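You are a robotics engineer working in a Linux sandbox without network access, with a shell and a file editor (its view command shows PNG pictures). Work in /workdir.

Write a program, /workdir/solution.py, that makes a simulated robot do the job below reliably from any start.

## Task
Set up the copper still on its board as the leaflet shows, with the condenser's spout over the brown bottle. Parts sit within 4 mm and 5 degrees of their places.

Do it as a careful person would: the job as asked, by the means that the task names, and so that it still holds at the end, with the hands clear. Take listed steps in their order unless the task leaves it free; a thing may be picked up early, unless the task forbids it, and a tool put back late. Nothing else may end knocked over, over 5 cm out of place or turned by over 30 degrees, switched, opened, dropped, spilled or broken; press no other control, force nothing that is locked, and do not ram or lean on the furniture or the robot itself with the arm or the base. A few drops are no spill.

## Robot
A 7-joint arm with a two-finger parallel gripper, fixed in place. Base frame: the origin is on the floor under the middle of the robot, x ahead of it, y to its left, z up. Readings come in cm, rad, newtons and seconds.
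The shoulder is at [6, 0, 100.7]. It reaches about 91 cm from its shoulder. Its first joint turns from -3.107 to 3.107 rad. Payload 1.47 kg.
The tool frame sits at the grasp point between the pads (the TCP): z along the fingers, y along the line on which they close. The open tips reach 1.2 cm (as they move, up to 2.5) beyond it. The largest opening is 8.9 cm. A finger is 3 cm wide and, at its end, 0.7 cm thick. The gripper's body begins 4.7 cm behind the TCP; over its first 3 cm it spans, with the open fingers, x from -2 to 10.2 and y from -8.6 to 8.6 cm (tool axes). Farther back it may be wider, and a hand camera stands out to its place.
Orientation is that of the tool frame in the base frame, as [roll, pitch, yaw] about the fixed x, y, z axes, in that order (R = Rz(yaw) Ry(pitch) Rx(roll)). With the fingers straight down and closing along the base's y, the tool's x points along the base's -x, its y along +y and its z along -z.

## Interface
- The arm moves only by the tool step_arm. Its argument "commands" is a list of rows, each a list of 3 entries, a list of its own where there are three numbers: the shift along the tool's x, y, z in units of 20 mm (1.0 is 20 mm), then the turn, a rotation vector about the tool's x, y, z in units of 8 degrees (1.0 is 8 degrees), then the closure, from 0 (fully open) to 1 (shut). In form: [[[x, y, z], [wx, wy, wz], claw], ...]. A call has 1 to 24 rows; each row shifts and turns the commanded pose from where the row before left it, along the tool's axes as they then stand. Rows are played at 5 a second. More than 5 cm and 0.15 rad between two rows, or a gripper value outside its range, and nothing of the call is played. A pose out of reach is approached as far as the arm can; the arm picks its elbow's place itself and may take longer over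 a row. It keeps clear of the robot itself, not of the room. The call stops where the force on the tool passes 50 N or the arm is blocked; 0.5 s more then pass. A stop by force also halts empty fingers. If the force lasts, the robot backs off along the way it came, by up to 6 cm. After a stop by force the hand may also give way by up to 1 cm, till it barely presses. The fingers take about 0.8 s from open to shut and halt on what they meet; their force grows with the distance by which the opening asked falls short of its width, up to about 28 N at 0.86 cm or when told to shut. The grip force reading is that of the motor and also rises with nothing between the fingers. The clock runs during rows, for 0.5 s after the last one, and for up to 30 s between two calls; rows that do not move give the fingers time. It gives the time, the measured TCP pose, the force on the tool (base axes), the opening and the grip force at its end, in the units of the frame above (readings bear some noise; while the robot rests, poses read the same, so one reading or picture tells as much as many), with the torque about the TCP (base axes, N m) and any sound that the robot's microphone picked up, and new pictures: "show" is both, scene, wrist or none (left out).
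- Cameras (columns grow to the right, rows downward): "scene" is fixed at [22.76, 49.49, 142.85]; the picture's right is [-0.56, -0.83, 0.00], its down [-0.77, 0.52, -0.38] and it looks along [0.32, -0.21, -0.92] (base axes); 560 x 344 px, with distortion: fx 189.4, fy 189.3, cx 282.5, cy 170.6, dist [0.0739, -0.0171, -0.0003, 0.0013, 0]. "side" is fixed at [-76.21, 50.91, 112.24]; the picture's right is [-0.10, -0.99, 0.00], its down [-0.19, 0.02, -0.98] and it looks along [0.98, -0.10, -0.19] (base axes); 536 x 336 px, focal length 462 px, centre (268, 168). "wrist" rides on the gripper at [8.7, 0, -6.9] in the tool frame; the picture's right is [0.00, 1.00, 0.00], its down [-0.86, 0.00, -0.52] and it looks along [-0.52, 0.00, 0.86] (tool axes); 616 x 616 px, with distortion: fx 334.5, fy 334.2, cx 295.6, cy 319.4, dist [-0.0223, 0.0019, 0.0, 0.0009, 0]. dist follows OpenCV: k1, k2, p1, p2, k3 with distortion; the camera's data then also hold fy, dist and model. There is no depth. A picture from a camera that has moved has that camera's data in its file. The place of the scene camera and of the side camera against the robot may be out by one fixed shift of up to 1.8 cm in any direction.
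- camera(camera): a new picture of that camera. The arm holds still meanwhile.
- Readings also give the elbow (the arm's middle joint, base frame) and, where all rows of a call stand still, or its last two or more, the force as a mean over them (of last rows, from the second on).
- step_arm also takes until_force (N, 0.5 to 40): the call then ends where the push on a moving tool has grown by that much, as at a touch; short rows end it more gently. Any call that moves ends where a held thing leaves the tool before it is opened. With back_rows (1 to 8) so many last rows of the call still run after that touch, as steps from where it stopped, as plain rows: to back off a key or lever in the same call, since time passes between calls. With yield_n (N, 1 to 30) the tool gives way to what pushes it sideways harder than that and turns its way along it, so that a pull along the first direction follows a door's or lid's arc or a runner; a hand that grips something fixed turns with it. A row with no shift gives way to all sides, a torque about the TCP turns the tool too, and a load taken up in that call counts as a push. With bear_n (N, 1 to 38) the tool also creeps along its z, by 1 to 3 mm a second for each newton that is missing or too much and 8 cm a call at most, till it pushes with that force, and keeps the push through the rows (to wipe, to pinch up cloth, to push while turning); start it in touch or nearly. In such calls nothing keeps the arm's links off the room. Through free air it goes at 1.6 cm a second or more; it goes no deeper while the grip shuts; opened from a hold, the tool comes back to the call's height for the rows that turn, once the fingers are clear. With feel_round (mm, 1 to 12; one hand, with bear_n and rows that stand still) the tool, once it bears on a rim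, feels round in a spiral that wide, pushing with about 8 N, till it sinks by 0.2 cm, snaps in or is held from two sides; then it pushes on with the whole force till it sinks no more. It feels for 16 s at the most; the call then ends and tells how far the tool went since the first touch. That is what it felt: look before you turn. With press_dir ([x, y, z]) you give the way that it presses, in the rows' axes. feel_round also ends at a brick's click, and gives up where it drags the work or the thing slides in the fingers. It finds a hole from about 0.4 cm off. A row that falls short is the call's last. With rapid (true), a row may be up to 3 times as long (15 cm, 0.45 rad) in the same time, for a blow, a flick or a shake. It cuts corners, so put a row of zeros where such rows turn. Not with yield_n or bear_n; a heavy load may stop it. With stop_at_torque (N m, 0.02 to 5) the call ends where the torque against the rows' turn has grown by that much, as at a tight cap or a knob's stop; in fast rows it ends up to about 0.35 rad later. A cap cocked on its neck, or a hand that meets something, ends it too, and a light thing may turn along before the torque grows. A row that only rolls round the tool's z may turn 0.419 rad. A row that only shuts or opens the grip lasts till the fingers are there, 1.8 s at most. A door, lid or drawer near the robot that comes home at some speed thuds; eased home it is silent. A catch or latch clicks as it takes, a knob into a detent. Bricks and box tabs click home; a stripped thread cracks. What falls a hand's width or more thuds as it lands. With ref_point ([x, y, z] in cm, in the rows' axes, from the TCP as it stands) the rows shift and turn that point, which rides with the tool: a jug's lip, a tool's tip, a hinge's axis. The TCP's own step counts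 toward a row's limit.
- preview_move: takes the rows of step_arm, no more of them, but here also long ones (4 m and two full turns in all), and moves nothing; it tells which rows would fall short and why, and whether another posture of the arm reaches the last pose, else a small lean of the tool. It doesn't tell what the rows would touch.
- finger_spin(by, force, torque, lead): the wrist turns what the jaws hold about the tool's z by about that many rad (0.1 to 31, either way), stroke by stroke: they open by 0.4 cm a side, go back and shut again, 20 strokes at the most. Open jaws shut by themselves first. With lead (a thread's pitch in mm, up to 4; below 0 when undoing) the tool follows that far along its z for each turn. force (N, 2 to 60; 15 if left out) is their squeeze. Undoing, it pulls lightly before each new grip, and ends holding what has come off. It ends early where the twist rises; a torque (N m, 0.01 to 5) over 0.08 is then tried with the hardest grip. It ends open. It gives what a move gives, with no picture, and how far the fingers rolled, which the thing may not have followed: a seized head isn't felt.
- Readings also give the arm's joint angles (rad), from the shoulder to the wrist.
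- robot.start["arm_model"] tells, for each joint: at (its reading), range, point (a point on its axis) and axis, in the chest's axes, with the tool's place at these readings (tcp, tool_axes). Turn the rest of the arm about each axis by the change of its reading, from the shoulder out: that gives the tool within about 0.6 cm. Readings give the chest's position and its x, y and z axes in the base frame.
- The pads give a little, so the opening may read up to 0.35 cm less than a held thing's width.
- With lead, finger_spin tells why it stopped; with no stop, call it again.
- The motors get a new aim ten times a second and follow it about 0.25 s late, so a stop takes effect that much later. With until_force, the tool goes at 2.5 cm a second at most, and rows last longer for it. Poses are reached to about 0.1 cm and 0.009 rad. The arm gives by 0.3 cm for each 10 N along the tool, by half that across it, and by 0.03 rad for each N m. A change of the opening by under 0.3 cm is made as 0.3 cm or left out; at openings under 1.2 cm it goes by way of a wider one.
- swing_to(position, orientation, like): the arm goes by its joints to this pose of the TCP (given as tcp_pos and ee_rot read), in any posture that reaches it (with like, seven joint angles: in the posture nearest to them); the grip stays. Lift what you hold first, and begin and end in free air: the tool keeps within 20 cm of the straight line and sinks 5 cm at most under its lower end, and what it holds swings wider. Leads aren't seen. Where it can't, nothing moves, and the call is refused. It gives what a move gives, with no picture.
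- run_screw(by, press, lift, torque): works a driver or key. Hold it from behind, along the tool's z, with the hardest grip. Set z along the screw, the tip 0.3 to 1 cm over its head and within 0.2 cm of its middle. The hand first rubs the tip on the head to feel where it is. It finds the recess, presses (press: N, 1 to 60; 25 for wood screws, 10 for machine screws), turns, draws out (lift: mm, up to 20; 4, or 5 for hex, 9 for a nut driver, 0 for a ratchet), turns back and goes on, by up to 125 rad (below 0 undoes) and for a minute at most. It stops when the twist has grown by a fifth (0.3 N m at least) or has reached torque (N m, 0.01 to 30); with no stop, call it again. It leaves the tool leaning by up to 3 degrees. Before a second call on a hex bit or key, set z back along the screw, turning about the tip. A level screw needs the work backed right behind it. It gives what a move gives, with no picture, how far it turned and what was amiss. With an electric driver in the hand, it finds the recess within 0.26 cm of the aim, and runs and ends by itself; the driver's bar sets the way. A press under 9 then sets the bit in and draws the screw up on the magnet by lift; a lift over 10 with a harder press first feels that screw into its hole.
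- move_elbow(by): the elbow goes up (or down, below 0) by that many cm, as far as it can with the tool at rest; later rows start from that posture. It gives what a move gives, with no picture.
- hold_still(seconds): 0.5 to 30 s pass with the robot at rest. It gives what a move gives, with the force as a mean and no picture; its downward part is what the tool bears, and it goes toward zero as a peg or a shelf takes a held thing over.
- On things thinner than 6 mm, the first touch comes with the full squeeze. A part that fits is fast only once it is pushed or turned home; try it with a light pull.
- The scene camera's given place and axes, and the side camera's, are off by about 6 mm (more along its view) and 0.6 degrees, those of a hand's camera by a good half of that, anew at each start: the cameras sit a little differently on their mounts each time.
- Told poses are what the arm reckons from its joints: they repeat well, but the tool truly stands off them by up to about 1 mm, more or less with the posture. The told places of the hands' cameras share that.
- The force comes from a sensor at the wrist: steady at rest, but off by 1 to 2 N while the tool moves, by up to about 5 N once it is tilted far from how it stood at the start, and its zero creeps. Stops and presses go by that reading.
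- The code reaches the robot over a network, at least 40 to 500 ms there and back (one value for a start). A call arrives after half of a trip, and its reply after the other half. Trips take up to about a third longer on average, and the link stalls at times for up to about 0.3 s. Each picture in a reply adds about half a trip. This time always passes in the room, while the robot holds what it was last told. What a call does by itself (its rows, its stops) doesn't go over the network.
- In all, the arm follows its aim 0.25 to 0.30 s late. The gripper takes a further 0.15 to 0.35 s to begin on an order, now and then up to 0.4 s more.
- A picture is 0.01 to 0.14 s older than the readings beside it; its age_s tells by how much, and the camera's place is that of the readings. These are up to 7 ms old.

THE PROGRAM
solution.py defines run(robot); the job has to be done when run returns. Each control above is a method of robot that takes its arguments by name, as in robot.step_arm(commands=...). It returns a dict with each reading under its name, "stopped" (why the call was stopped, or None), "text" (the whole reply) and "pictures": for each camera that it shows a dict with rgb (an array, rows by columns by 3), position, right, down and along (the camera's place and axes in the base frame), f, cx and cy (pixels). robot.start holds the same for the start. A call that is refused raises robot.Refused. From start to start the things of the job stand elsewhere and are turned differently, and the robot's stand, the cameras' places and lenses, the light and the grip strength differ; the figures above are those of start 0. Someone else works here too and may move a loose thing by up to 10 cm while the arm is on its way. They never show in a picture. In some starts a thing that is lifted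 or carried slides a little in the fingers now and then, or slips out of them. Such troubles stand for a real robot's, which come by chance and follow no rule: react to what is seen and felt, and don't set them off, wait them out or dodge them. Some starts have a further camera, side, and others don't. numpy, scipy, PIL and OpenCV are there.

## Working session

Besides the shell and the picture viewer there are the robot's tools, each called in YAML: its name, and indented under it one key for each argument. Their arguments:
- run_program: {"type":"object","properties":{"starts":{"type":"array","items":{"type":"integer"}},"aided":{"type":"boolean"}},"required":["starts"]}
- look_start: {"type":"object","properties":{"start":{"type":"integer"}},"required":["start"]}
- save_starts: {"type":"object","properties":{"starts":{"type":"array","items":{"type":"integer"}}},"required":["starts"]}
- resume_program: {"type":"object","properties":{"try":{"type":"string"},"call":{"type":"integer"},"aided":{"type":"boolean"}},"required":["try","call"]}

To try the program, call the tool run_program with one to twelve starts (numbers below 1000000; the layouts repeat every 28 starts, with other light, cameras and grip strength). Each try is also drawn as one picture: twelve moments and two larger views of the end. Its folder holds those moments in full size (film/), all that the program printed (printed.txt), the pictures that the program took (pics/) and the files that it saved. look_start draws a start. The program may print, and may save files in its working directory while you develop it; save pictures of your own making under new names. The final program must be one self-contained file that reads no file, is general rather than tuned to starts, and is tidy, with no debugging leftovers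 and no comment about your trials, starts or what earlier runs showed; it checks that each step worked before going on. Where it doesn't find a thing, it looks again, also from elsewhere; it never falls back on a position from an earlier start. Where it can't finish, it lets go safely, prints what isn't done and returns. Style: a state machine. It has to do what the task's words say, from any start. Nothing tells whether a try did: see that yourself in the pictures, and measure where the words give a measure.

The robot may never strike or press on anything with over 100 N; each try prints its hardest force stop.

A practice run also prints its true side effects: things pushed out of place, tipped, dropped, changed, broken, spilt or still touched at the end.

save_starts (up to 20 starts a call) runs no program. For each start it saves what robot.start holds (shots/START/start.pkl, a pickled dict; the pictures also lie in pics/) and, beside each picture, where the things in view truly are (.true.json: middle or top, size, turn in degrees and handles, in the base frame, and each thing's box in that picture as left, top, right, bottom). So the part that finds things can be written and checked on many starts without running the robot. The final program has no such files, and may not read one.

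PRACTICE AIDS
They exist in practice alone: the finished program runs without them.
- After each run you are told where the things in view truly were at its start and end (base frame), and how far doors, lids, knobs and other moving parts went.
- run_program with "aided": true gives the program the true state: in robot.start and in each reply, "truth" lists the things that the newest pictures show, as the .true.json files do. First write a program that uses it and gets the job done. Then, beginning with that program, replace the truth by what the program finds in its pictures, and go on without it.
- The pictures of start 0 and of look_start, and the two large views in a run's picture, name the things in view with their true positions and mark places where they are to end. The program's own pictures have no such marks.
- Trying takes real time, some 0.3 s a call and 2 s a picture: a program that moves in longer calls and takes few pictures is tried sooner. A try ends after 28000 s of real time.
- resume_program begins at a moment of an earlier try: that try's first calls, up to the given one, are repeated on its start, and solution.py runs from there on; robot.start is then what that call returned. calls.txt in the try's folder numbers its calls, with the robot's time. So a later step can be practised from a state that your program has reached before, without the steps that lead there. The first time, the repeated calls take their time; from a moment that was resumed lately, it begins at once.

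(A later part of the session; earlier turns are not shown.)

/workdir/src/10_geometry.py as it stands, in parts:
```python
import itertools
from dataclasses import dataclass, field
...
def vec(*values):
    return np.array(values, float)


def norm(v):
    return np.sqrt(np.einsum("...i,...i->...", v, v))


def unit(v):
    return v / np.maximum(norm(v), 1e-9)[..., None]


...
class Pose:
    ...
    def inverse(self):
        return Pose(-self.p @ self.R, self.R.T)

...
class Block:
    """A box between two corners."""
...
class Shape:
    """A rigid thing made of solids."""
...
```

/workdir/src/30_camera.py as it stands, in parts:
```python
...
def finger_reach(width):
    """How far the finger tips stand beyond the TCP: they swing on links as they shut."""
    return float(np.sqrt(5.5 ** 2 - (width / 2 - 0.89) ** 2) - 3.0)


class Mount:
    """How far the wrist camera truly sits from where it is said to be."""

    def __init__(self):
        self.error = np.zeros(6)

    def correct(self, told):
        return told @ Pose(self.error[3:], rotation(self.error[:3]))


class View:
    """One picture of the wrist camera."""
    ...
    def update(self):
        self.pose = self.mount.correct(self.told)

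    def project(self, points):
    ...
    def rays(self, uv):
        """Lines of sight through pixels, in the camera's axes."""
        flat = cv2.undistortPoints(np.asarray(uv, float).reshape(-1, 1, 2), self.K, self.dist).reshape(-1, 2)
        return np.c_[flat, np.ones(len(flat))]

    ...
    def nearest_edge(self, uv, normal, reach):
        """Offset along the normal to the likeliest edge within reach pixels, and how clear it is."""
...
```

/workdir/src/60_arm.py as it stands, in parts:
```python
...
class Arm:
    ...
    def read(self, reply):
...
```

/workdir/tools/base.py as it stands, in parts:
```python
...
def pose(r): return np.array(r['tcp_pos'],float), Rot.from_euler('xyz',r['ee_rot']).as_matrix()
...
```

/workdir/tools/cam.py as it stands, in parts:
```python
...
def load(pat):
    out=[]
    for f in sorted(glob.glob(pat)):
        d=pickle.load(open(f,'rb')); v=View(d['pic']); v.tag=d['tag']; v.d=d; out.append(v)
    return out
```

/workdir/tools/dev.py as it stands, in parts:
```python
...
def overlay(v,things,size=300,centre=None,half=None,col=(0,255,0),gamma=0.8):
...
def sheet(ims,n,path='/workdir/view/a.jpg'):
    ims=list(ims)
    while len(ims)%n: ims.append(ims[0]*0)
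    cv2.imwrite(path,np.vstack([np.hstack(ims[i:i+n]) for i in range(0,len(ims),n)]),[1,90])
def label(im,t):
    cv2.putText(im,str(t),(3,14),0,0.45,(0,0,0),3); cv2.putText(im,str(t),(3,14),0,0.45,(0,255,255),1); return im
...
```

run_program:
  starts: [2,5,8,11,14,17,20,23,25,27]
  aided: true

```text
start 2: the program ran to its end; ended at 33 s after 21 calls; force stops 0; side effects: none; picture: runs/009_start2/film.png
truly, at the start (base frame, cm): spirit burner middle [20.3, 43.7, 75.1], turned -63.0 degrees; stove ring middle [22.7, 57.1, 75.8], turned -32.0 degrees; copper pot middle [10.3, 51.4, 76.9], turned -46.0 degrees; herb sieve middle [33.2, 36.4, 74.8], turned 57.0 degrees; herb column middle [37.4, 63.2, 75.6], turned 118.0 degrees; onion head middle [28.3, 71.9, 76.6], turned 166.0 degrees; receiver bottle middle [43.2, 15.2, 76.6], turned -107.0 degrees; condenser cup middle [47.8, 25.3, 76.3], turned 57.0 degrees; cooling coil middle [61.2, 24.1, 77.5], turned -51.0 degrees; swan neck pipe middle [30.3, 30.2, 79.7], turned -45.0 degrees; dial thermometer middle [32.1, 21.7, 74.8], turned 13.0 degrees; still leaflet middle [57.1, 44.0, 87.5], turned -45.0 degrees
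truly, at the end (base frame, cm): spirit burner middle [20.3, 43.7, 75.1], turned -63.0 degrees; stove ring middle [22.7, 57.1, 75.8], turned -32.0 degrees; copper pot middle [10.3, 51.4, 76.9], turned -46.0 degrees; herb sieve middle [33.2, 36.4, 74.8], turned 57.0 degrees; herb column middle [37.4, 63.2, 75.6], turned 118.0 degrees; onion head middle [28.3, 71.9, 76.6], turned 166.0 degrees; receiver bottle middle [43.2, 15.2, 76.6], turned -107.0 degrees; condenser cup middle [47.8, 25.3, 76.3], turned 57.0 degrees; cooling coil middle [61.2, 24.1, 77.5], turned -51.0 degrees; swan neck pipe middle [30.3, 30.2, 79.7], turned -45.0 degrees; dial thermometer middle [32.1, 21.7, 74.8], turned 13.0 degrees; still leaflet middle [57.1, 44.0, 87.5], turned -45.0 degrees
truly, parts that move: kettle lid turns from 0 (shut) to 82 (open) degrees: -0 at the start, -0 to -0 on the way, -0 at the end

start 5: the program ran to its end; ended at 31 s after 21 calls; force stops 0; side effects: none; picture: runs/009_start5/film.png
truly, at the start (base frame, cm): spirit burner middle [46.2, 66.8, 75.1], turned -9.0 degrees; stove ring middle [28.2, 60.0, 75.8], turned -45.0 degrees; copper pot middle [18.8, 51.9, 76.9], turned 143.0 degrees; herb sieve middle [32.1, 45.0, 74.8], turned 153.0 degrees; herb column middle [41.3, 60.5, 75.6], turned -48.0 degrees; onion head middle [36.2, 71.2, 76.6], turned 0.0 degrees; receiver bottle middle [50.2, 27.2, 76.6], turned 133.0 degrees; condenser cup middle [56.5, 16.8, 76.3], turned -17.0 degrees; cooling coil middle [64.1, 23.6, 77.5], turned -103.0 degrees; swan neck pipe middle [37.4, 30.2, 79.7], turned -45.0 degrees; dial thermometer middle [56.2, 28.7, 74.8], turned -48.0 degrees
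truly, at the end (base frame, cm): spirit burner middle [46.2, 66.8, 75.1], turned -9.0 degrees; stove ring middle [28.2, 60.0, 75.8], turned -45.0 degrees; copper pot middle [18.8, 51.9, 76.9], turned 143.0 degrees; herb sieve middle [32.1, 45.0, 74.8], turned 153.0 degrees; herb column middle [41.3, 60.5, 75.6], turned -48.0 degrees; onion head middle [36.2, 71.2, 76.6], turned 0.0 degrees; receiver bottle middle [50.2, 27.2, 76.6], turned 133.0 degrees; condenser cup middle [56.5, 16.8, 76.3], turned -17.0 degrees; cooling coil middle [64.1, 23.6, 77.5], turned -103.0 degrees; swan neck pipe middle [37.4, 30.2, 79.7], turned -45.0 degrees; dial thermometer middle [56.2, 28.7, 74.8], turned -48.0 degrees; still leaflet middle [66.9, 42.1, 87.5], turned -47.0 degrees; kettle base middle [87.8, -1.6, 92.1], turned -45.0 degrees; mug middle [73.5, -21.2, 95.7], turned -45.0 degrees; kettle middle [90.0, -3.8, 102.4], turned -45.0 degrees

start 8: the program ran to its end; ended at 31 s after 21 calls; force stops 0; side effects: none; picture: runs/009_start8/film.png
truly, at the start (base frame, cm): spirit burner middle [27.4, 30.6, 75.1], turned 105.0 degrees; stove ring middle [23.2, 51.2, 75.8], turned -38.0 degrees; copper pot middle [11.9, 42.4, 76.9], turned -11.0 degrees; herb sieve middle [22.0, 36.0, 74.8], turned -53.0 degrees; herb column middle [43.5, 50.5, 75.6], turned -26.0 degrees; onion head middle [31.9, 58.2, 76.6], turned -146.0 degrees; receiver bottle middle [53.4, 11.8, 76.6], turned -60.0 degrees; condenser cup middle [56.1, 0.6, 76.3], turned -130.0 degrees; cooling coil middle [37.9, 23.5, 77.5], turned -62.0 degrees; swan neck pipe middle [33.8, 19.6, 79.7], turned -45.0 degrees; dial thermometer middle [50.1, 16.5, 74.8], turned -123.0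 degrees; mug middle [70.0, -31.8, 95.7], turned -45.0 degrees
truly, at the end (base frame, cm): spirit burner middle [27.4, 30.6, 75.1], turned 105.0 degrees; stove ring middle [23.2, 51.2, 75.8], turned -38.0 degrees; copper pot middle [11.9, 42.4, 76.9], turned -11.0 degrees; herb sieve middle [22.0, 36.0, 74.8], turned -53.0 degrees; herb column middle [43.5, 50.5, 75.6], turned -26.0 degrees; onion head middle [31.9, 58.2, 76.6], turned -146.0 degrees; receiver bottle middle [53.4, 11.8, 76.6], turned -60.0 degrees; condenser cup middle [56.1, 0.6, 76.3], turned -130.0 degrees; cooling coil middle [37.9, 23.5, 77.5], turned -62.0 degrees; swan neck pipe middle [33.8, 19.6, 79.7], turned -45.0 degrees; dial thermometer middle [50.1, 16.5, 74.8], turned -123.0 degrees; still leaflet middle [62.7, 31.2, 87.5], turned -48.0 degrees; kettle base middle [84.3, -12.2, 92.1], turned -45.0 degrees
truly, parts that move: kettle lid turns from 0 (shut) to 82 (open) degrees: -0 at the start, -0 to -0 on the way, -0 at the end; kettle switch turns from 0 (shut) to 14 (open) degrees: 0 at the start, 0 to 0 on the way, 0 at the end

start 11: the program ran to its end; ended at 36 s after 21 calls; force stops 0; side effects: none; picture: runs/009_start11/film.png
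truly, at the start (base frame, cm): spirit burner middle [16.6, 41.4, 75.1], turned -78.0 degrees; stove ring middle [18.4, 63.8, 75.8], turned -44.0 degrees; copper pot middle [9.3, 52.2, 76.9], turned -154.0 degrees; herb sieve middle [31.4, 37.2, 74.8], turned 62.0 degrees; herb column middle [34.7, 61.5, 75.6], turned 20.0 degrees; onion head middle [29.5, 71.1, 76.6], turned -125.0 degrees; receiver bottle middle [53.3, 28.0, 76.6], turned 161.0 degrees; condenser cup middle [40.6, 27.9, 76.3], turned -64.0 degrees; cooling coil middle [51.1, 19.7, 77.5], turned -89.0 degrees; swan neck pipe middle [26.8, 33.8, 79.7], turned -45.0 degrees; dial thermometer middle [40.2, 17.2, 74.8], turned 143.0 degrees; still leaflet middle [57.0, 45.7, 87.5], turned -45.0 degrees
truly, at the end (base frame, cm): spirit burner middle [16.6, 41.4, 75.1], turned -78.0 degrees; stove ring middle [18.4, 63.8, 75.8], turned -44.0 degrees; copper pot middle [9.3, 52.2, 76.9], turned -154.0 degrees; herb sieve middle [31.4, 37.2, 74.8], turned 62.0 degrees; herb column middle [34.7, 61.5, 75.6], turned 20.0 degrees; onion head middle [29.5, 71.1, 76.6], turned -125.0 degrees; receiver bottle middle [53.3, 28.0, 76.6], turned 161.0 degrees; condenser cup middle [40.6, 27.9, 76.3], turned -64.0 degrees; cooling coil middle [51.1, 19.7, 77.5], turned -89.0 degrees; swan neck pipe middle [26.8, 33.8, 79.7], turned -45.0 degrees; dial thermometer middle [40.2, 17.2, 74.8], turned 143.0 degrees; still leaflet middle [57.0, 45.7, 87.5], turned -45.0 degrees
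truly, parts that move: kettle lid turns from 0 (shut) to 82 (open) degrees: -0 at the start, -0 to -0 on the way, -0 at the end; kettle switch turns from 0 (shut) to 14 (open) degrees: 0 at the start, 0 to 0 on the way, 0 at the end

start 14: the program ran to its end; ended at 10 s after 7 calls; force stops 0; side effects: none; picture: runs/009_start14/film.png
truly, at the start (base frame, cm): spirit burner middle [20.2, 63.8, 75.1], turned -138.0 degrees; stove ring middle [10.8, 68.5, 75.8], turned 28.0 degrees; copper pot middle [3.1, 55.9, 76.9], turned 61.0 degrees; herb sieve middle [14.3, 48.7, 74.8], turned -137.0 degrees; herb column middle [30.4, 68.1, 75.6], turned -133.0 degrees; onion head middle [21.0, 74.4, 76.6], turned -46.0 degrees; receiver bottle middle [36.3, 26.9, 76.6], turned -57.0 degrees; condenser cup middle [43.9, 17.6, 76.3], turned -5.0 degrees; cooling coil middle [49.9, 31.6, 77.5], turned -96.0 degrees; swan neck pipe middle [23.2, 37.3, 79.7], turned -45.0 degrees; dial thermometer middle [29.5, 41.5, 74.8], turned -126.0 degrees
truly, at the end (base frame, cm): spirit burner middle [20.2, 63.8, 75.1], turned -138.0 degrees; stove ring middle [10.8, 68.5, 75.8], turned 28.0 degrees; copper pot middle [3.1, 55.9, 76.9], turned 61.0 degrees; herb sieve middle [14.3, 48.7, 74.8], turned -137.0 degrees; herb column middle [30.4, 68.1, 75.6], turned -133.0 degrees; onion head middle [21.0, 74.4, 76.6], turned -46.0 degrees; receiver bottle middle [36.3, 26.9, 76.6], turned -57.0 degrees; condenser cup middle [43.9, 17.6, 76.3], turned -5.0 degrees; cooling coil middle [49.9, 31.6, 77.5], turned -96.0 degrees; swan neck pipe middle [23.2, 37.3, 79.7], turned -45.0 degrees; dial thermometer middle [29.5, 41.5, 74.8], turned -126.0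 degrees; mug middle [59.4, -14.2, 95.7], turned -45.0 degrees; kettle lid middle [74.0, 5.3, 112.5], turned to -0.0 degrees (shut 0.0, open 82.0); kettle switch middle [70.8, -5.3, 94.8], turned to 0.0 degrees (shut 0.0, open 14.0); kettle middle [75.9, 3.3, 102.4], turned -45.0 degrees; kettle base middle [73.7, 5.5, 92.1], turned -45.0 degrees
truly, parts that move: kettle lid turns from 0 (shut) to 82 (open) degrees: -0 at the start, -0 to -0 on the way, -0 at the end; kettle switch turns from 0 (shut) to 14 (open) degrees: 0 at the start, 0 to 0 on the way, 0 at the end
no vantage -8 -24
no vantage -4 -24
no vantage -12 0
no vantage -2 0
no vantage 6 22
no vantage -8 24
no vantage 4 12

start 17: the program ran to its end; ended at 35 s after 21 calls; force stops 0; side effects: none; picture: runs/009_start17/film.png
truly, at the start (base frame, cm): spirit burner middle [28.2, 48.2, 75.1], turned 48.0 degrees; stove ring middle [18.3, 67.7, 75.8], turned 39.0 degrees; copper pot middle [11.6, 57.7, 76.9], turned -51.0 degrees; herb sieve middle [21.6, 52.4, 74.8], turned 101.0 degrees; herb column middle [33.5, 65.8, 75.6], turned -42.0 degrees; onion head middle [26.6, 78.3, 76.6], turned -162.0 degrees; receiver bottle middle [49.8, 33.3, 76.6], turned 57.0 degrees; condenser cup middle [53.4, 20.1, 76.3], turned 138.0 degrees; cooling coil middle [60.3, 28.2, 77.5], turned -68.0 degrees; swan neck pipe middle [30.3, 37.3, 79.7], turned -45.0 degrees; dial thermometer middle [43.4, 36.8, 74.8], turned 153.0 degrees; still leaflet middle [60.6, 49.2, 87.5], turned -45.0 degrees
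truly, at the end (base frame, cm): spirit burner middle [28.2, 48.2, 75.1], turned 48.0 degrees; stove ring middle [18.3, 67.7, 75.8], turned 39.0 degrees; copper pot middle [11.6, 57.7, 76.9], turned -51.0 degrees; herb sieve middle [21.6, 52.4, 74.8], turned 101.0 degrees; herb column middle [33.5, 65.8, 75.6], turned -42.0 degrees; onion head middle [26.6, 78.3, 76.6], turned -162.0 degrees; receiver bottle middle [49.8, 33.3, 76.6], turned 57.0 degrees; condenser cup middle [53.4, 20.1, 76.3], turned 138.0 degrees; cooling coil middle [60.3, 28.2, 77.5], turned -68.0 degrees; swan neck pipe middle [30.3, 37.3, 79.7], turned -45.0 degrees; dial thermometer middle [43.4, 36.8, 74.8], turned 153.0 degrees; still leaflet middle [60.6, 49.2, 87.5], turned -45.0 degrees
truly, parts that move: kettle lid turns from 0 (shut) to 82 (open) degrees: -0 at the start, -0 to -0 on the way, -0 at the end; kettle switch turns from 0 (shut) to 14 (open) degrees: 0 at the start, 0 to 0 on the way, 0 at the end

start 20: the program ran to its end; ended at 34 s after 21 calls; force stops 0; side effects: none; picture: runs/009_start20/film.png
truly, at the start (base frame, cm): spirit burner middle [10.8, 40.1, 75.1], turned -41.0 degrees; stove ring middle [10.8, 61.6, 75.8], turned 33.0 degrees; copper pot middle [5.7, 49.7, 76.9], turned -39.0 degrees; herb sieve middle [16.7, 44.7, 74.8], turned -134.0 degrees; herb column middle [29.3, 60.6, 75.6], turned 163.0 degrees; onion head middle [20.1, 73.1, 76.6], turned 14.0 degrees; receiver bottle middle [36.2, 26.7, 76.6], turned 69.0 degrees; condenser cup middle [45.8, 13.1, 76.3], turned 96.0 degrees; cooling coil middle [50.1, 28.4, 77.5], turned -30.0 degrees; swan neck pipe middle [23.2, 30.2, 79.7], turned -45.0 degrees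; dial thermometer middle [30.2, 36.3, 74.9], turned -86.0 degrees; still leaflet middle [53.4, 42.2, 87.5], turned -47.0 degrees
truly, at the end (base frame, cm): spirit burner middle [10.8, 40.1, 75.1], turned -41.0 degrees; stove ring middle [10.8, 61.6, 75.8], turned 33.0 degrees; copper pot middle [5.7, 49.7, 76.9], turned -39.0 degrees; herb sieve middle [16.7, 44.7, 74.8], turned -134.0 degrees; herb column middle [29.3, 60.6, 75.6], turned 163.0 degrees; onion head middle [20.1, 73.1, 76.6], turned 14.0 degrees; receiver bottle middle [36.2, 26.7, 76.6], turned 69.0 degrees; condenser cup middle [45.8, 13.1, 76.3], turned 96.0 degrees; cooling coil middle [50.1, 28.4, 77.5], turned -30.0 degrees; swan neck pipe middle [23.2, 30.2, 79.7], turned -45.0 degrees; dial thermometer middle [30.2, 36.3, 74.9], turned -86.0 degrees; still leaflet middle [53.4, 42.2, 87.5], turned -47.0 degrees
truly, parts that move: kettle lid turns from 0 (shut) to 82 (open) degrees: -0 at the start, -0 to -0 on the way, -0 at the end; kettle switch turns from 0 (shut) to 14 (open) degrees: 0 at the start, 0 to 0 on the way, 0 at the end

start 23: the program ran to its end; ended at 33 s after 21 calls; force stops 0; side effects: none; picture: runs/009_start23/film.png
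truly, at the start (base frame, cm): spirit burner middle [25.0, 43.5, 75.1], turned 147.0 degrees; stove ring middle [15.2, 67.5, 75.8], turned -53.0 degrees; copper pot middle [5.0, 59.0, 76.9], turned -40.0 degrees; herb sieve middle [17.1, 47.1, 74.8], turned 24.0 degrees; herb column middle [34.2, 70.9, 75.6], turned -39.0 degrees; onion head middle [21.7, 76.9, 76.6], turned -54.0 degrees; receiver bottle middle [51.5, 21.3, 76.6], turned 81.0 degrees; condenser cup middle [38.1, 25.4, 76.3], turned 43.0 degrees; cooling coil middle [52.7, 31.6, 77.5], turned 147.0 degrees; swan neck pipe middle [23.2, 37.3, 79.7], turned -45.0 degrees; dial thermometer middle [34.8, 35.6, 74.8], turned 108.0 degrees; mug middle [59.4, -14.2, 95.7], turned -45.0 degrees; kettle lid middle [74.0, 5.3, 112.5], turned to -0.0 degrees (shut 0.0, open 82.0); kettle switch middle [70.8, -5.3, 94.8], turned to 0.0 degrees (shut 0.0, open 14.0); kettle middle [75.9, 3.3, 102.4], turned -45.0 degrees; kettle base middle [73.7, 5.5, 92.1], turned -45.0 degrees
truly, at the end (base frame, cm): spirit burner middle [25.0, 43.5, 75.1], turned 147.0 degrees; stove ring middle [15.2, 67.5, 75.8], turned -53.0 degrees; copper pot middle [5.0, 59.0, 76.9], turned -40.0 degrees; herb sieve middle [17.1, 47.1, 74.8], turned 24.0 degrees; herb column middle [34.2, 70.9, 75.6], turned -39.0 degrees; onion head middle [21.7, 76.9, 76.6], turned -54.0 degrees; receiver bottle middle [51.5, 21.3, 76.6], turned 81.0 degrees; condenser cup middle [38.1, 25.4, 76.3], turned 43.0 degrees; cooling coil middle [52.7, 31.6, 77.5], turned 147.0 degrees; swan neck pipe middle [23.2, 37.3, 79.7], turned -45.0 degrees; dial thermometer middle [34.8, 35.6, 74.8], turned 108.0 degrees; still leaflet middle [53.5,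 49.2, 87.5], turned -45.0 degrees; kettle base middle [73.7, 5.5, 92.1], turned -45.0 degrees; kettle lid middle [74.0, 5.3, 112.5], turned to -0.0 degrees (shut 0.0, open 82.0); kettle middle [75.9, 3.3, 102.4], turned -45.0 degrees; kettle switch middle [70.8, -5.3, 94.8], turned to 0.0 degrees (shut 0.0, open 14.0)
truly, parts that move: kettle lid turns from 0 (shut) to 82 (open) degrees: -0 at the start, -0 to -0 on the way, -0 at the end; kettle switch turns from 0 (shut) to 14 (open) degrees: 0 at the start, 0 to 0 on the way, 0 at the end

start 25: the program ran to its end; ended at 33 s after 21 calls; force stops 0; side effects: none; picture: runs/009_start25/film.png
truly, at the start (base frame, cm): spirit burner middle [41.2, 42.3, 75.1], turned -163.0 degrees; stove ring middle [30.1, 62.6, 75.8], turned -136.0 degrees; copper pot middle [19.8, 55.5, 76.9], turned 129.0 degrees; herb sieve middle [31.6, 45.1, 74.8], turned -79.0 degrees; herb column middle [48.6, 66.1, 75.6], turned 79.0 degrees; onion head middle [41.6, 73.6, 76.6], turned -40.0 degrees; receiver bottle middle [49.9, 33.7, 76.6], turned -66.0 degrees; condenser cup middle [64.4, 17.3, 76.3], turned 26.0 degrees; cooling coil middle [66.5, 33.3, 77.5], turned 35.0 degrees; swan neck pipe middle [40.9, 33.8, 79.7], turned -45.0 degrees; dial thermometer middle [59.2, 29.8, 74.8], turned 67.0 degrees; still leaflet middle [70.8, 45.3, 87.5], turned -44.0 degrees
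truly, at the end (base frame, cm): spirit burner middle [41.2, 42.3, 75.1], turned -163.0 degrees; stove ring middle [30.1, 62.6, 75.8], turned -136.0 degrees; copper pot middle [19.8, 55.5, 76.9], turned 129.0 degrees; herb sieve middle [31.6, 45.1, 74.8], turned -79.0 degrees; herb column middle [48.6, 66.1, 75.6], turned 79.0 degrees; onion head middle [41.6, 73.6, 76.6], turned -40.0 degrees; receiver bottle middle [49.9, 33.7, 76.6], turned -66.0 degrees; condenser cup middle [64.4, 17.3, 76.3], turned 26.0 degrees; cooling coil middle [66.5, 33.3, 77.5], turned 35.0 degrees; swan neck pipe middle [40.9, 33.8, 79.7], turned -45.0 degrees; dial thermometer middle [59.2, 29.8, 74.8], turned 67.0 degrees; still leaflet middle [70.8, 45.3, 87.5], turned -44.0 degrees
truly, parts that move: kettle switch turns from 0 (shut) to 14 (open) degrees: 0 at the start, 0 to 0 on the way, 0 at the end; kettle lid turns from 0 (shut) to 82 (open) degrees: -0 at the start, -0 to -0 on the way, -0 at the end

start 27: the program ran to its end; ended at 38 s after 21 calls; force stops 0; side effects: none; picture: runs/009_start27/film.png
truly, at the start (base frame, cm): spirit burner middle [65.0, 30.3, 75.1], turned -91.0 degrees; stove ring middle [54.5, 33.5, 75.8], turned -104.0 degrees; copper pot middle [39.9, 24.1, 76.9], turned -104.0 degrees; herb sieve middle [43.3, 6.9, 74.8], turned -115.0 degrees; herb column middle [71.1, 21.0, 75.6], turned 100.0 degrees; onion head middle [61.6, 20.9, 76.6], turned -166.0 degrees; receiver bottle middle [50.8, -26.0, 76.6], turned -91.0 degrees; condenser cup middle [38.7, -21.1, 76.3], turned 64.0 degrees; cooling coil middle [48.5, -18.3, 77.5], turned 156.0 degrees; swan neck pipe middle [37.8, 4.9, 79.7], turned -90.0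 degrees; dial thermometer middle [45.4, -6.6, 74.8], turned -3.0 degrees; still leaflet middle [67.7, -8.0, 87.5], turned -90.0 degrees
truly, at the end (base frame, cm): spirit burner middle [65.0, 30.3, 75.1], turned -91.0 degrees; stove ring middle [54.5, 33.5, 75.8], turned -104.0 degrees; copper pot middle [39.9, 24.1, 76.9], turned -104.0 degrees; herb sieve middle [43.3, 6.9, 74.8], turned -115.0 degrees; herb column middle [71.1, 21.0, 75.6], turned 100.0 degrees; onion head middle [61.6, 20.9, 76.6], turned -166.0 degrees; receiver bottle middle [50.8, -26.0, 76.6], turned -91.0 degrees; condenser cup middle [38.7, -21.1, 76.3], turned 64.0 degrees; cooling coil middle [48.5, -18.3, 77.5], turned 156.0 degrees; swan neck pipe middle [37.8, 4.9, 79.7], turned -90.0 degrees; dial thermometer middle [45.4, -6.6, 74.8], turned -3.0 degrees; still leaflet middle [67.7, -8.0, 87.5], turned -90.0 degrees
truly, parts that move: kettle lid turns from 0 (shut) to 82 (open) degrees: -0 at the start, -0 to -0 on the way, -0 at the end; kettle switch turns from 0 (shut) to 14 (open) degrees: 0 at the start, 0 to 0 on the way, 0 at the end
```

```bash
cd /workdir; cat > src/35_calibrate.py <<'E'


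# ---------------------------------------------------------------------------
# The camera's mount and the table's height, from spots that several pictures show
# ---------------------------------------------------------------------------

def spots(view):
    if "spots" not in view.maps:
        finder = cv2.SIFT_create(1500, contrastThreshold=0.015, enable_precise_upscale=True)
        keys, marks = finder.detectAndCompute(cv2.cvtColor(view.rgb, cv2.COLOR_RGB2GRAY), view.free.astype(np.uint8))
        view.maps["spots"] = (view.rays([key.pt for key in keys]), marks) if len(keys) > 8 else None
    return view.maps["spots"]


def shared_spots(views):
    """For pairs of views, the lines of sight to the spots that both show."""
    pairs = []
    for a, b in itertools.combinations([view for view in views if spots(view)], 2):
        if norm(a.told.p - b.told.p) > 3:
            found = cv2.BFMatcher().knnMatch(spots(a)[1], spots(b)[1], k=2)
            index = np.array([(best.queryIdx, best.trainIdx) for best, second in found
                              if best.distance < 0.75 * second.distance])
            if len(index) >= 8:
                pairs.append((a, b, spots(a)[0][index[:, 0]], spots(b)[0][index[:, 1]]))
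    return pairs


def skew(a, b, from_a, from_b):
    """By how many pixels each two lines of sight miss one another."""
    base = b.pose.p - a.pose.p
    in_a, in_b = np.cross(base, from_b @ b.pose.R.T) @ a.pose.R, np.cross(base, from_a @ a.pose.R.T) @ b.pose.R
    return a.K[0, 0] * np.sum(from_a * in_a, 1) / np.hypot(norm(in_a[:, :2]), norm(in_b[:, :2]))


def meeting_points(a, b, from_a, from_b):
    u, v = unit(from_a @ a.pose.R.T), unit(from_b @ b.pose.R.T)
    across = np.cross(u, v)
    depth = np.sum(np.cross(b.pose.p - a.pose.p, v) * across, 1) / np.maximum(norm(across) ** 2, 1e-9)
    return (a.pose.p + depth[:, None] * u)[(depth > 0) & (norm(across) > 0.15)]


def calibrate(mount, views):
    """Correct the mount till the views agree. Returns the spots' places."""
    def apply(error):
        mount.error = error.copy()
        for view in views:
            view.update()

    def misfit(error, chosen):
        apply(error)
        return np.concatenate([skew(*pair) for pair in chosen] + [error / Mount.SPREAD])

    pairs, chosen = shared_spots(views), []
    for gate, scale in ((12, 2), (3, 0.7), (1.5, 0.4)):
        kept = [np.abs(skew(*pair)) < gate for pair in pairs]
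        chosen = [(a, b, p[keep], q[keep]) for (a, b, p, q), keep in zip(pairs, kept) if keep.sum() >= 8]
        if chosen:
            apply(least_squares(misfit, mount.error, args=(chosen,), loss="cauchy", f_scale=scale,
                                x_scale=Mount.SPREAD).x)
    return np.vstack([np.zeros((0, 3))] + [meeting_points(*pair) for pair in chosen])


def table_height(points):
    """The height at which the spots crowd most, between knee and chest."""
    heights = points[(points[:, 2] > 45) & (points[:, 2] < 100), 2]
    if len(heights) < 10:
        return None
    crowd = np.exp(-((heights[:, None] - heights[::1 + len(heights) // 800]) / 0.5) ** 2).sum(0)
    height = heights[::1 + len(heights) // 800][crowd.argmax()]
    return float(np.median(heights[np.abs(heights - height) < 0.6]))
E
python - <<'E'
s=open('/workdir/src/30_camera.py').read()
s=s.replace('''said to be."""

    def __init__(self):''','''said to be."""

    SPREAD = vec(0.006, 0.006, 0.006, 0.3, 0.3, 0.3)

    def __init__(self):''')
open('/workdir/src/30_camera.py','w').write(s)
E
cat >> tools/dev.py <<'E'
def survey(s,cal=True,aim=False):
    f=sorted(glob.glob(f'/workdir/runs/00[89]_start{s}/data.pkl'))[-1]; d=pickle.load(open(f,'rb')); m=Mount(); V=[]
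    c=f'/workdir/tools/mount{s}.npy'
    if cal and os.path.exists(c): m.error=np.load(c)
    for x in d['views']:
        v=View(x['pic'],Pose(*x['pose']),x['width'],m); v.tag=x['tag']
        if aim: v.told=Pose(*x['aim'])@Pose(*x['pose']).inverse()@v.told; v.update()
        V.append(v)
    return m,V
STARTS=[0,2,3,5,8,11,17,20,23,25,27]
E
cat > /tmp/a.py <<'E'
exec(open('/workdir/tools/dev.py').read())
for s in STARTS:
    out=[]
    for aim in (False,True):
        m,V=survey(s,False,aim); t=time.time()
        if not aim:
            P=calibrate(m,V[:3]); h0=table_height(P); m.error*=0; [v.update() for v in V]
        P=calibrate(m,V); r=np.concatenate([skew(*p) for p in shared_spots(V)]); r=r[abs(r)<2.5]
        print(s,'aim ' if aim else 'told',np.degrees(m.error[:3]),m.error[3:],len(r),'med %.2f'%np.median(abs(r)),'h %.2f %.2f'%(h0 or 0,table_height(P)),(abs(P[:,2]-73)<0.5).sum(),'%.1fs'%(time.time()-t))
        if not aim: np.save(f'/workdir/tools/mount{s}.npy',m.error)
E
python /tmp/a.py
```

```text
0 told [-0.23  0.26 -0.12] [ 0.38 -0.06  0.3 ] 1653 med 0.28 h 73.24 73.18 567 1.6s
0 aim  [-0.45  0.42 -0.03] [ 0.25 -0.19  0.5 ] 1637 med 0.54 h 73.24 73.11 504 1.6s
2 told [-0.35  0.01  0.04] [ 0.09 -0.32 -0.51] 1757 med 0.27 h 72.74 73.37 529 1.6s
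2 aim  [-0.43  0.21  0.36] [ 0.01 -0.2  -0.95] 1696 med 0.61 h 72.74 73.70 201 1.5s
3 told [-0.28  0.27  0.17] [-0.04 -0.37  0.09] 1295 med 0.45 h 73.62 73.34 290 1.6s
3 aim  [0.07 0.16 0.  ] [ 0.07 -0.11  0.17] 1280 med 0.71 h 73.62 73.19 249 1.6s
5 told [ 0.07 -0.57  0.01] [-0.   -0.08  0.04] 1897 med 0.35 h 73.25 73.29 561 1.6s
5 aim  [ 0.01 -0.69 -0.  ] [ 0.09 -0.12  0.15] 1884 med 0.57 h 73.25 73.02 512 1.6s
8 told [-0.1   0.36  0.12] [ 0.04 -0.14 -0.1 ] 1714 med 0.31 h 73.30 73.19 497 1.6s
8 aim  [-0.22  0.23  0.05] [ 0.13 -0.24 -0.09] 1674 med 0.62 h 73.30 72.99 416 1.6s
11 told [ 0.3   0.12 -0.18] [-0.12 -0.09 -0.22] 1269 med 0.31 h 73.32 73.49 179 1.6s
11 aim  [ 0.23 -0.   -0.14] [-0.14 -0.22 -0.13] 1245 med 0.45 h 73.32 73.19 210 1.6s
17 told [-0.13  0.07  0.26] [ 0.11  0.5  -0.38] 1880 med 0.35 h 71.96 73.14 659 1.7s
17 aim  [-0.39  0.37  0.18] [-0.11  0.31 -0.51] 1801 med 0.77 h 71.96 73.31 433 1.7s
20 told [-0.25 -0.08 -0.13] [ 0.37 -0.11 -0.48] 1460 med 0.28 h 72.61 73.25 417 1.7s
20 aim  [-0.32 -0.1  -0.16] [ 0.35 -0.13 -0.06] 1457 med 0.46 h 72.61 72.80 414 1.7s
23 told [ 0.16  0.07 -0.15] [ 0.2  -0.09 -0.51] 1265 med 0.29 h 74.14 73.07 313 1.7s
23 aim  [ 0.31  0.26 -0.02] [ 0.02 -0.06 -0.35] 1250 med 0.52 h 74.14 72.59 207 1.6s
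25 told [ 0.52 -0.23  0.12] [-0.15 -0.1  -0.67] 1256 med 0.38 h 72.69 73.26 244 1.7s
25 aim  [ 0.65 -0.13  0.04] [-0.16  0.05 -0.87] 1250 med 0.50 h 72.69 73.44 170 1.7s
27 told [-0.09  0.   -0.21] [0.05 0.25 0.1 ] 1166 med 0.31 h 72.74 73.24 448 1.8s
27 aim  [ 0.34 -0.14 -0.29] [ 0.22  0.74 -0.77] 1121 med 0.68 h 72.74 74.05 63 1.8s
```

```bash
cd /workdir; cat > /tmp/a.py <<'E'
exec(open('/workdir/tools/dev.py').read())
ims=[]
for s in (0,2,3,17,20,25):
    m,V=survey(s); v=V[5]; half=v.width/2; tip=finger_reach(v.width)
    for side in (-1,1):
        sh=Shape(Block(0,(-1.5,side*half,tip-3.7),(1.5,side*(half+.7),tip),0.25))
        ims.append(label(overlay(v,[(sh,v.tool)],400,gamma=0.5),s))
sheet(ims,4)
E
python /tmp/a.py
```

```text
(no output)
```

View /workdir/view/a.jpg

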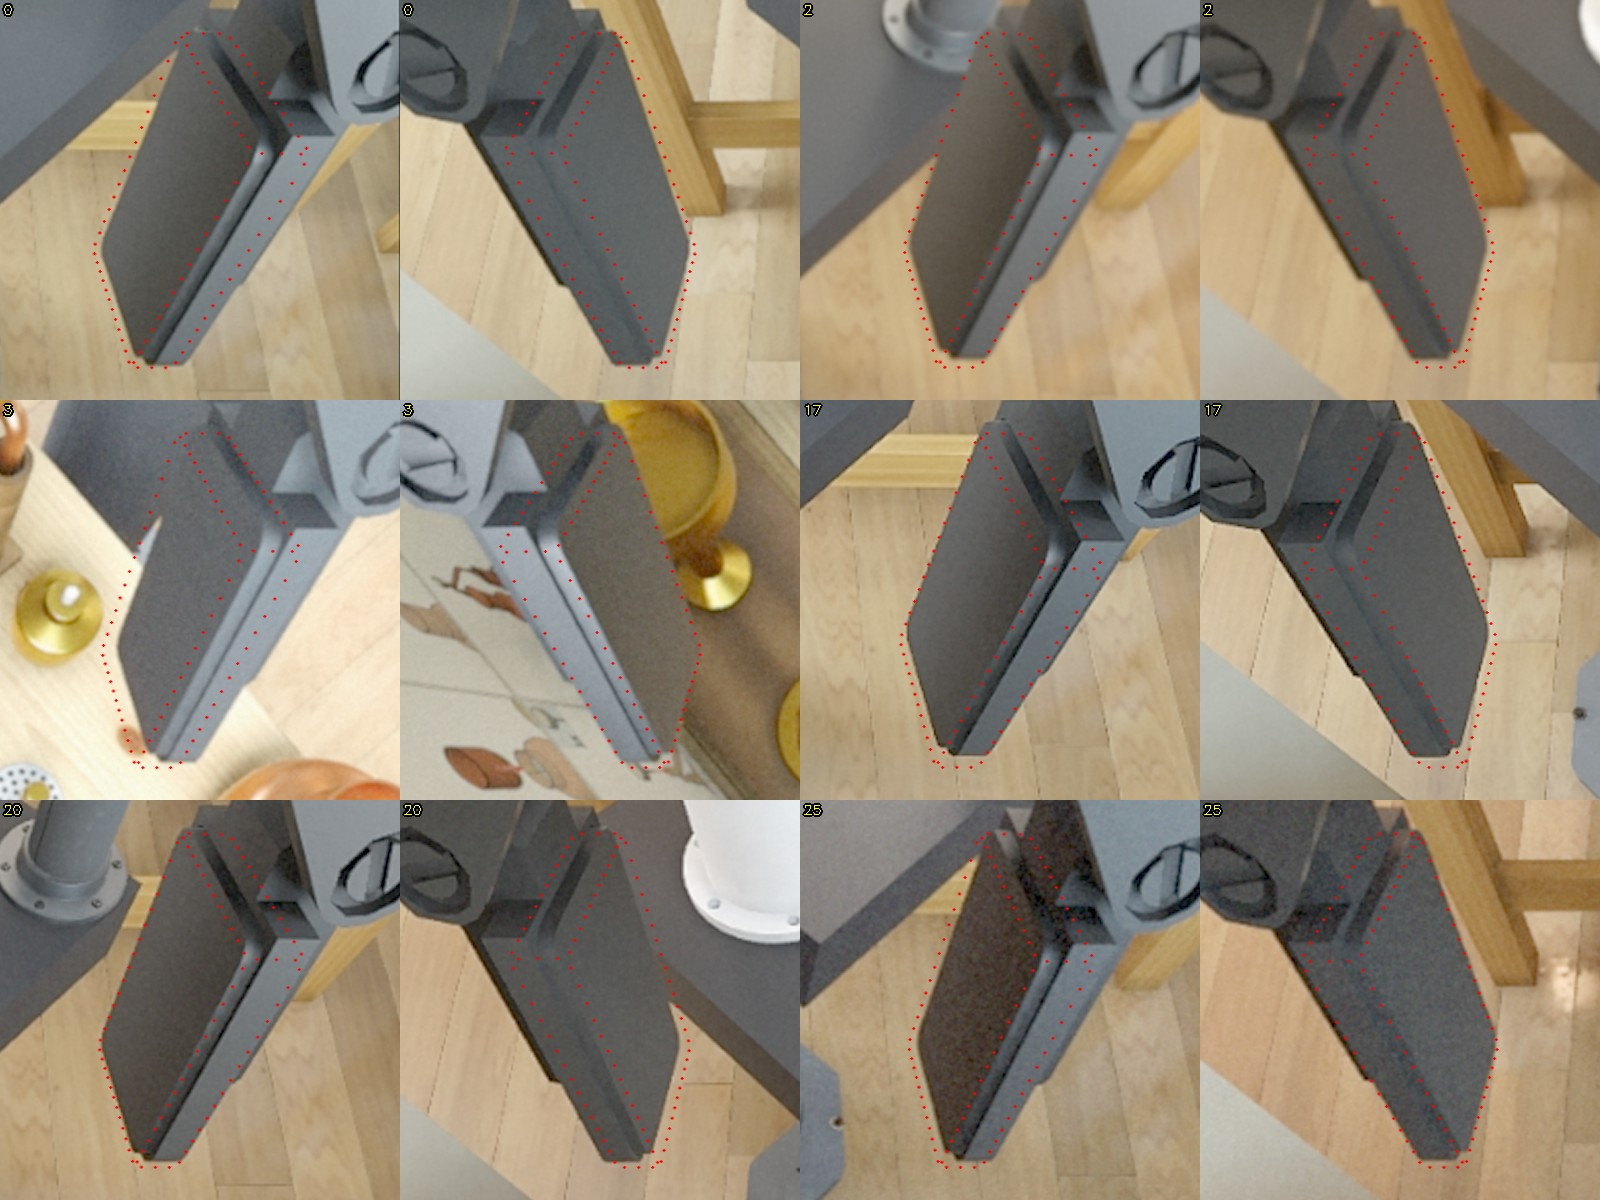

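```bash
cd /workdir; cat > /tmp/a.py <<'E'
exec(open('/workdir/tools/dev.py').read())
import copy
def lines(half,tip):
    return [((1.1,half,tip),(-1.1,half,tip)),((-1.5,half,tip-.4),(-1.5,half,tip-2.2)),((1.5,half+.74,tip-.3),(1.5,half+.93,tip-1.5)),((1.5,half+.3,tip),(1.5,half+.6,tip))]
ims=[]
for s in STARTS:
    m,V=survey(s); v=copy.copy(V[0]); v.rgb=np.mean([x.rgb for x in V],0).astype(np.uint8); v.maps={}
    half=v.width/2; tip=finger_reach(v.width); row=[]
    for side in (-1,1):
        for a,b in lines(half,tip):
            P=np.linspace(a,b,8)*[1,side,1]; uv=v.project(v.tool(P)); t=unit(uv[-1]-uv[0]); n=np.tile(t[::-1]*[1,-1]*side,(8,1))
            o,c=v.nearest_edge(uv,n,10); row.append('%5.1f(%.1f,%.1f)'%(np.median(o),o[-2:].mean()-o[:2].mean(),c.mean()))
    print('%2d'%s,*row,v.width,v.K[0,0])
E
python /tmp/a.py
```

```text
 0   4.0(-0.5,0.9)   3.4(0.3,0.9)   1.6(-4.2,0.9)  -1.4(0.0,0.8)   1.1(0.1,0.9)   0.9(0.0,0.9)  -1.6(-5.1,0.9)  -0.7(0.1,0.9) 8.87 334.5
 2   2.2(0.0,0.9)   1.1(0.1,0.9)  -1.8(-4.7,0.8)  -2.8(0.3,0.9)   2.9(-0.3,0.9)   1.6(0.2,0.9)  -1.6(-4.6,0.9)  -3.0(0.0,0.9) 8.89 334.5
 3   5.8(-0.4,0.9)   4.2(0.5,0.9)   2.3(-4.4,0.9)  -2.8(-0.3,0.9)   2.9(0.0,0.9)   1.3(0.1,0.9)  -1.1(-4.8,0.9)  -2.5(0.1,0.9) 8.88 334.5
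 5   2.3(-0.1,0.9)   3.1(0.5,0.9)   0.4(-4.4,0.9)   0.4(0.3,0.9)   0.5(0.1,0.9)   1.1(0.2,0.9)  -1.8(-4.6,0.9)   0.0(0.0,0.9) 8.88 334.5
 8   1.9(-0.1,0.9)   0.2(-0.0,0.9)  -2.2(-4.8,0.9)  -3.3(0.0,0.9)   4.1(-0.3,0.9)   2.6(0.1,0.9)   0.2(-4.3,0.9)  -2.9(0.0,0.9) 8.88 334.5
11   0.6(-0.1,0.9)  -1.3(-0.1,0.9)  -4.3(-5.0,0.9)  -3.7(0.1,0.9)   7.0(-0.3,0.9)   4.8(0.4,0.9)   2.0(-4.1,0.9)  -3.7(-0.1,0.8) 8.88 334.5
17   4.6(-0.6,0.9)   1.1(-0.2,0.9)  -1.4(-4.0,0.9)  -5.8(0.1,0.9)   3.3(-0.2,0.9)   0.3(0.1,0.9)  -2.5(-4.3,0.9)  -5.0(0.1,0.9) 8.87 334.5
20  -0.1(0.2,0.9)  -0.9(-0.2,0.9)  -3.0(-4.6,0.9)  -1.6(0.1,0.9)   4.6(-0.4,0.9)   3.7(0.4,0.9)   1.3(-4.5,0.9)  -2.0(0.0,0.9) 8.88 334.5
23   0.7(0.0,0.9)   2.0(0.1,0.9)  -0.8(-4.6,0.9)   0.6(-0.0,0.9)  -1.9(0.0,0.9)  -0.9(-0.0,0.9)  -4.0(-4.8,0.9)   0.5(0.0,0.9) 8.88 334.5
25   3.3(-0.2,0.9)   1.8(0.1,0.9)  -1.2(-4.3,0.9)  -3.5(0.1,0.9)   1.4(-0.1,0.9)  -0.5(-0.1,0.9)  -3.4(-4.6,0.9)  -3.6(0.0,0.9) 8.88 334.5
27   3.9(-0.3,0.9)   1.8(0.2,0.9)  -0.7(-4.6,0.9)  -4.0(0.1,0.9)   2.0(-0.1,0.9)   0.2(-0.1,0.9)  -2.7(-5.0,0.9)  -3.3(0.2,0.9) 8.87 334.5
```

```bash
cd /workdir; python - <<'E'
s=open('/workdir/src/35_calibrate.py').read()
s=s.replace('''def calibrate(mount, views):
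    """Correct the mount till the views agree. Returns the spots' places."""
''','''def finger_marks(views, reach):
    """Points on the open fingers' outline, where the views show them, and the outline's normals there."""
    blend = copy.copy(views[0])
    blend.rgb, blend.maps = np.mean([view.rgb for view in views], 0), {}
    corner = vec(0, blend.width / 2, finger_reach(blend.width))
    marks = []
    for side, edge in itertools.product((-1, 1), FINGER_EDGES):
        points = blend.tool((corner + np.linspace(*edge, 6)) * [1, side, 1])
        uv = blend.project(points)
        normal = np.tile(unit(uv[-1] - uv[0])[::-1] * [1, -1], (len(uv), 1))
        marks.append((points, uv + blend.nearest_edge(uv, normal, reach)[0][:, None] * normal, normal))
    return [np.vstack(column) for column in zip(*marks)]


def calibrate(mount, views):
    """Correct the mount till the views, all taken with the hand open, agree. Returns the spots' places."""
''')
s=s.replace('''    def misfit(error, chosen):
        apply(error)
        return np.concatenate([skew(*pair) for pair in chosen] + [error / Mount.SPREAD])

    pairs, chosen = shared_spots(views), []
    for gate, scale in ((12, 2), (3, 0.7), (1.5, 0.4)):
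        kept = [np.abs(skew(*pair)) < gate for pair in pairs]
        chosen = [(a, b, p[keep], q[keep]) for (a, b, p, q), keep in zip(pairs, kept) if keep.sum() >= 8]
        if chosen:
            apply(least_squares(misfit, mount.error, args=(chosen,), loss="cauchy", f_scale=scale,
                                x_scale=Mount.SPREAD).x)
''','''    def misfit(error, chosen, points, uv, normal):
        apply(error)
        fingers = np.sum((views[0].project(points) - uv) * normal, 1)
        return np.concatenate([skew(*pair) for pair in chosen] + [fingers] * 4 + [error / Mount.SPREAD] * 4)

    pairs, chosen = shared_spots(views), []
    for gate, scale, reach in ((12, 3, 24), (4, 1.2, 10), (2, 0.6, 4), (1.5, 0.5, 3)):
        kept = [np.abs(skew(*pair)) < gate for pair in pairs]
        chosen = [(a, b, p[keep], q[keep]) for (a, b, p, q), keep in zip(pairs, kept) if keep.sum() >= 8]
        apply(least_squares(misfit, mount.error, args=(chosen, *finger_marks(views, reach)),
                            loss="cauchy", f_scale=scale, x_scale=Mount.SPREAD).x)
''')
s=s.replace('''def spots(view):''','''# A finger's edges as the camera sees them, from the middle of the pad's end.
FINGER_EDGES = [((1.1, 0, -0.13), (-1.1, 0, -0.13)), ((-1.42, 0, -0.4), (-1.42, 0, -2.2)),
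                ((1.5, 0.68, -0.3), (1.5, 1.0, -1.5)), ((1.5, 0.3, -0.08), (1.5, 0.55, -0.08))]


def spots(view):''',1)
open('/workdir/src/35_calibrate.py','w').write(s)
E
sed -i 's/^import itertools/import copy\nimport itertools/' src/10_geometry.py
cat > /tmp/a.py <<'E'
exec(open('/workdir/tools/dev.py').read())
D={s:survey(s,False) for s in STARTS}
for it in range(3):
    R=[]
    for s,(m,V) in D.items():
        m.error=m.error*0; [v.update() for v in V]
        P=calibrate(m,V); r=np.concatenate([skew(*p) for p in shared_spots(V)]); r=r[abs(r)<2.5]
        p,uv,n=finger_marks(V,4); f=np.sum((uv-V[0].project(p))*n,1).reshape(2,4,6)*np.array([-1,1])[:,None,None]; R.append(f)
        if it==2:
            print(s,np.degrees(m.error[:3]),m.error[3:],'was',np.load(f'tools/mount{s}.npy')[3:],'med %.2f'%np.median(abs(r)),'h %.2f'%table_height(P),f.mean(2).ravel().round(1)); np.save(f'tools/mount{s}.npy',m.error)
    f=np.mean(R,(0,1)); print(f.mean(1),f[:,-1]-f[:,0])
    E=np.array(FINGER_EDGES); v=V[0]; corner=vec(0,v.width/2,finger_reach(v.width))
    for k,ax in enumerate((2,0,1,2)):
        uv=v.project(v.tool(corner+E[k])); n=unit(uv[1]-uv[0])[::-1]*[1,-1]
        g=(v.project(v.tool(corner+E[k]+0.01*np.eye(3)[ax]))-uv)@n/0.01
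        E[k,:,ax]+=(np.polyval(np.polyfit(np.linspace(0,1,6),f[k],1),[0,1]) if k==2 else f[k].mean())/g
    FINGER_EDGES=E; print(E.round(2).tolist())
E
python /tmp/a.py
```

```text
[-0.15  0.23 -0.14 -0.2 ] [ 0.14  0.02 -1.92  0.09]
[[[1.1, 0.0, -0.12], [-1.1, 0.0, -0.12]], [[-1.4, 0.0, -0.4], [-1.4, 0.0, -2.2]], [[1.5, 0.73, -0.3], [1.5, 0.94, -1.5]], [[1.5, 0.3, -0.09], [1.5, 0.55, -0.09]]]
[ 0.03  0.03 -0.86  0.01] [ 0.16  0.06 -1.53  0.07]
[[[1.1, 0.0, -0.12], [-1.1, 0.0, -0.12]], [[-1.4, 0.0, -0.4], [-1.4, 0.0, -2.2]], [[1.5, 0.75, -0.3], [1.5, 0.86, -1.5]], [[1.5, 0.3, -0.09], [1.5, 0.55, -0.09]]]
0 [-0.16  0.17 -0.12] [ 0.43 -0.02  0.35] was [ 0.38 -0.06  0.3 ] med 0.31 h 73.16 [ 0.5  0.1  0.1 -0.1 -0.1  0.2 -0.7  0.5]
2 [-0.38  0.03  0.04] [ 0.08 -0.35 -0.46] was [ 0.09 -0.32 -0.51] med 0.28 h 73.31 [-0.1  0.2 -0.9  0.1  0.1  0.2 -1.2 -0.1]
3 [-0.18  0.16  0.18] [ 0.04 -0.34  0.26] was [-0.04 -0.37  0.09] med 0.50 h 73.12 [ 0.1  0.2 -0.7 -0.2  0.   0.2 -0.9  0.2]
5 [ 0.18 -0.62 -0.  ] [0.04 0.   0.03] was [-0.   -0.08  0.04] med 0.37 h 73.29 [ 0.   0.2 -0.9  0.4  0.1  0.2 -1.1 -0.1]
8 [-0.13  0.43  0.15] [-0.02 -0.17 -0.03] was [ 0.04 -0.14 -0.1 ] med 0.33 h 73.10 [-0.   0.1 -0.6 -0.1  0.1  0.1 -0.6  0. ]
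11 [ 0.21  0.33 -0.14] [-0.27 -0.14 -0.08] was [-0.12 -0.09 -0.22] med 0.33 h 73.34 [-0.2  0.2 -1.   0.2  0.3  0.1 -1.2 -0.2]
17 [-0.27  0.05  0.28] [ 0.13  0.37 -0.26] was [ 0.11  0.5  -0.38] med 0.36 h 72.99 [ 0.2 -0.2 -0.2 -0.3 -0.  -0.  -0.6  0.5]
20 [-0.27  0.09 -0.1 ] [ 0.24 -0.11 -0.44] was [ 0.37 -0.11 -0.48] med 0.32 h 73.17 [-0.1  0.1 -0.2  0.4  0.2  0.1 -0.8 -0.3]
23 [ 0.24 -0.   -0.19] [ 0.27 -0.03 -0.68] was [ 0.2  -0.09 -0.51] med 0.31 h 73.29 [ 0.1 -0.1 -0.6  0.  -0.1 -0.1 -0.8  0.1]
25 [ 0.45 -0.29  0.09] [-0.1  -0.17 -0.65] was [-0.15 -0.1  -0.67] med 0.38 h 73.24 [ 0.1 -0.  -0.8 -0.   0.1 -0.1 -0.7  0.1]
27 [-0.17 -0.05 -0.21] [0.09 0.19 0.16] was [0.05 0.25 0.1 ] med 0.33 h 73.18 [ 0.2 -0.1 -0.4 -0.3 -0.2  0.1 -0.6  0.2]
[ 0.06  0.07 -0.7   0.04] [ 0.15  0.07 -3.15  0.08]
[[[1.1, 0.0, -0.13], [-1.1, 0.0, -0.13]], [[-1.39, 0.0, -0.4], [-1.4, 0.0, -2.2]], [[1.5, 0.78, -0.3], [1.5, 0.78, -1.5]], [[1.5, 0.3, -0.09], [1.5, 0.55, -0.09]]]
```

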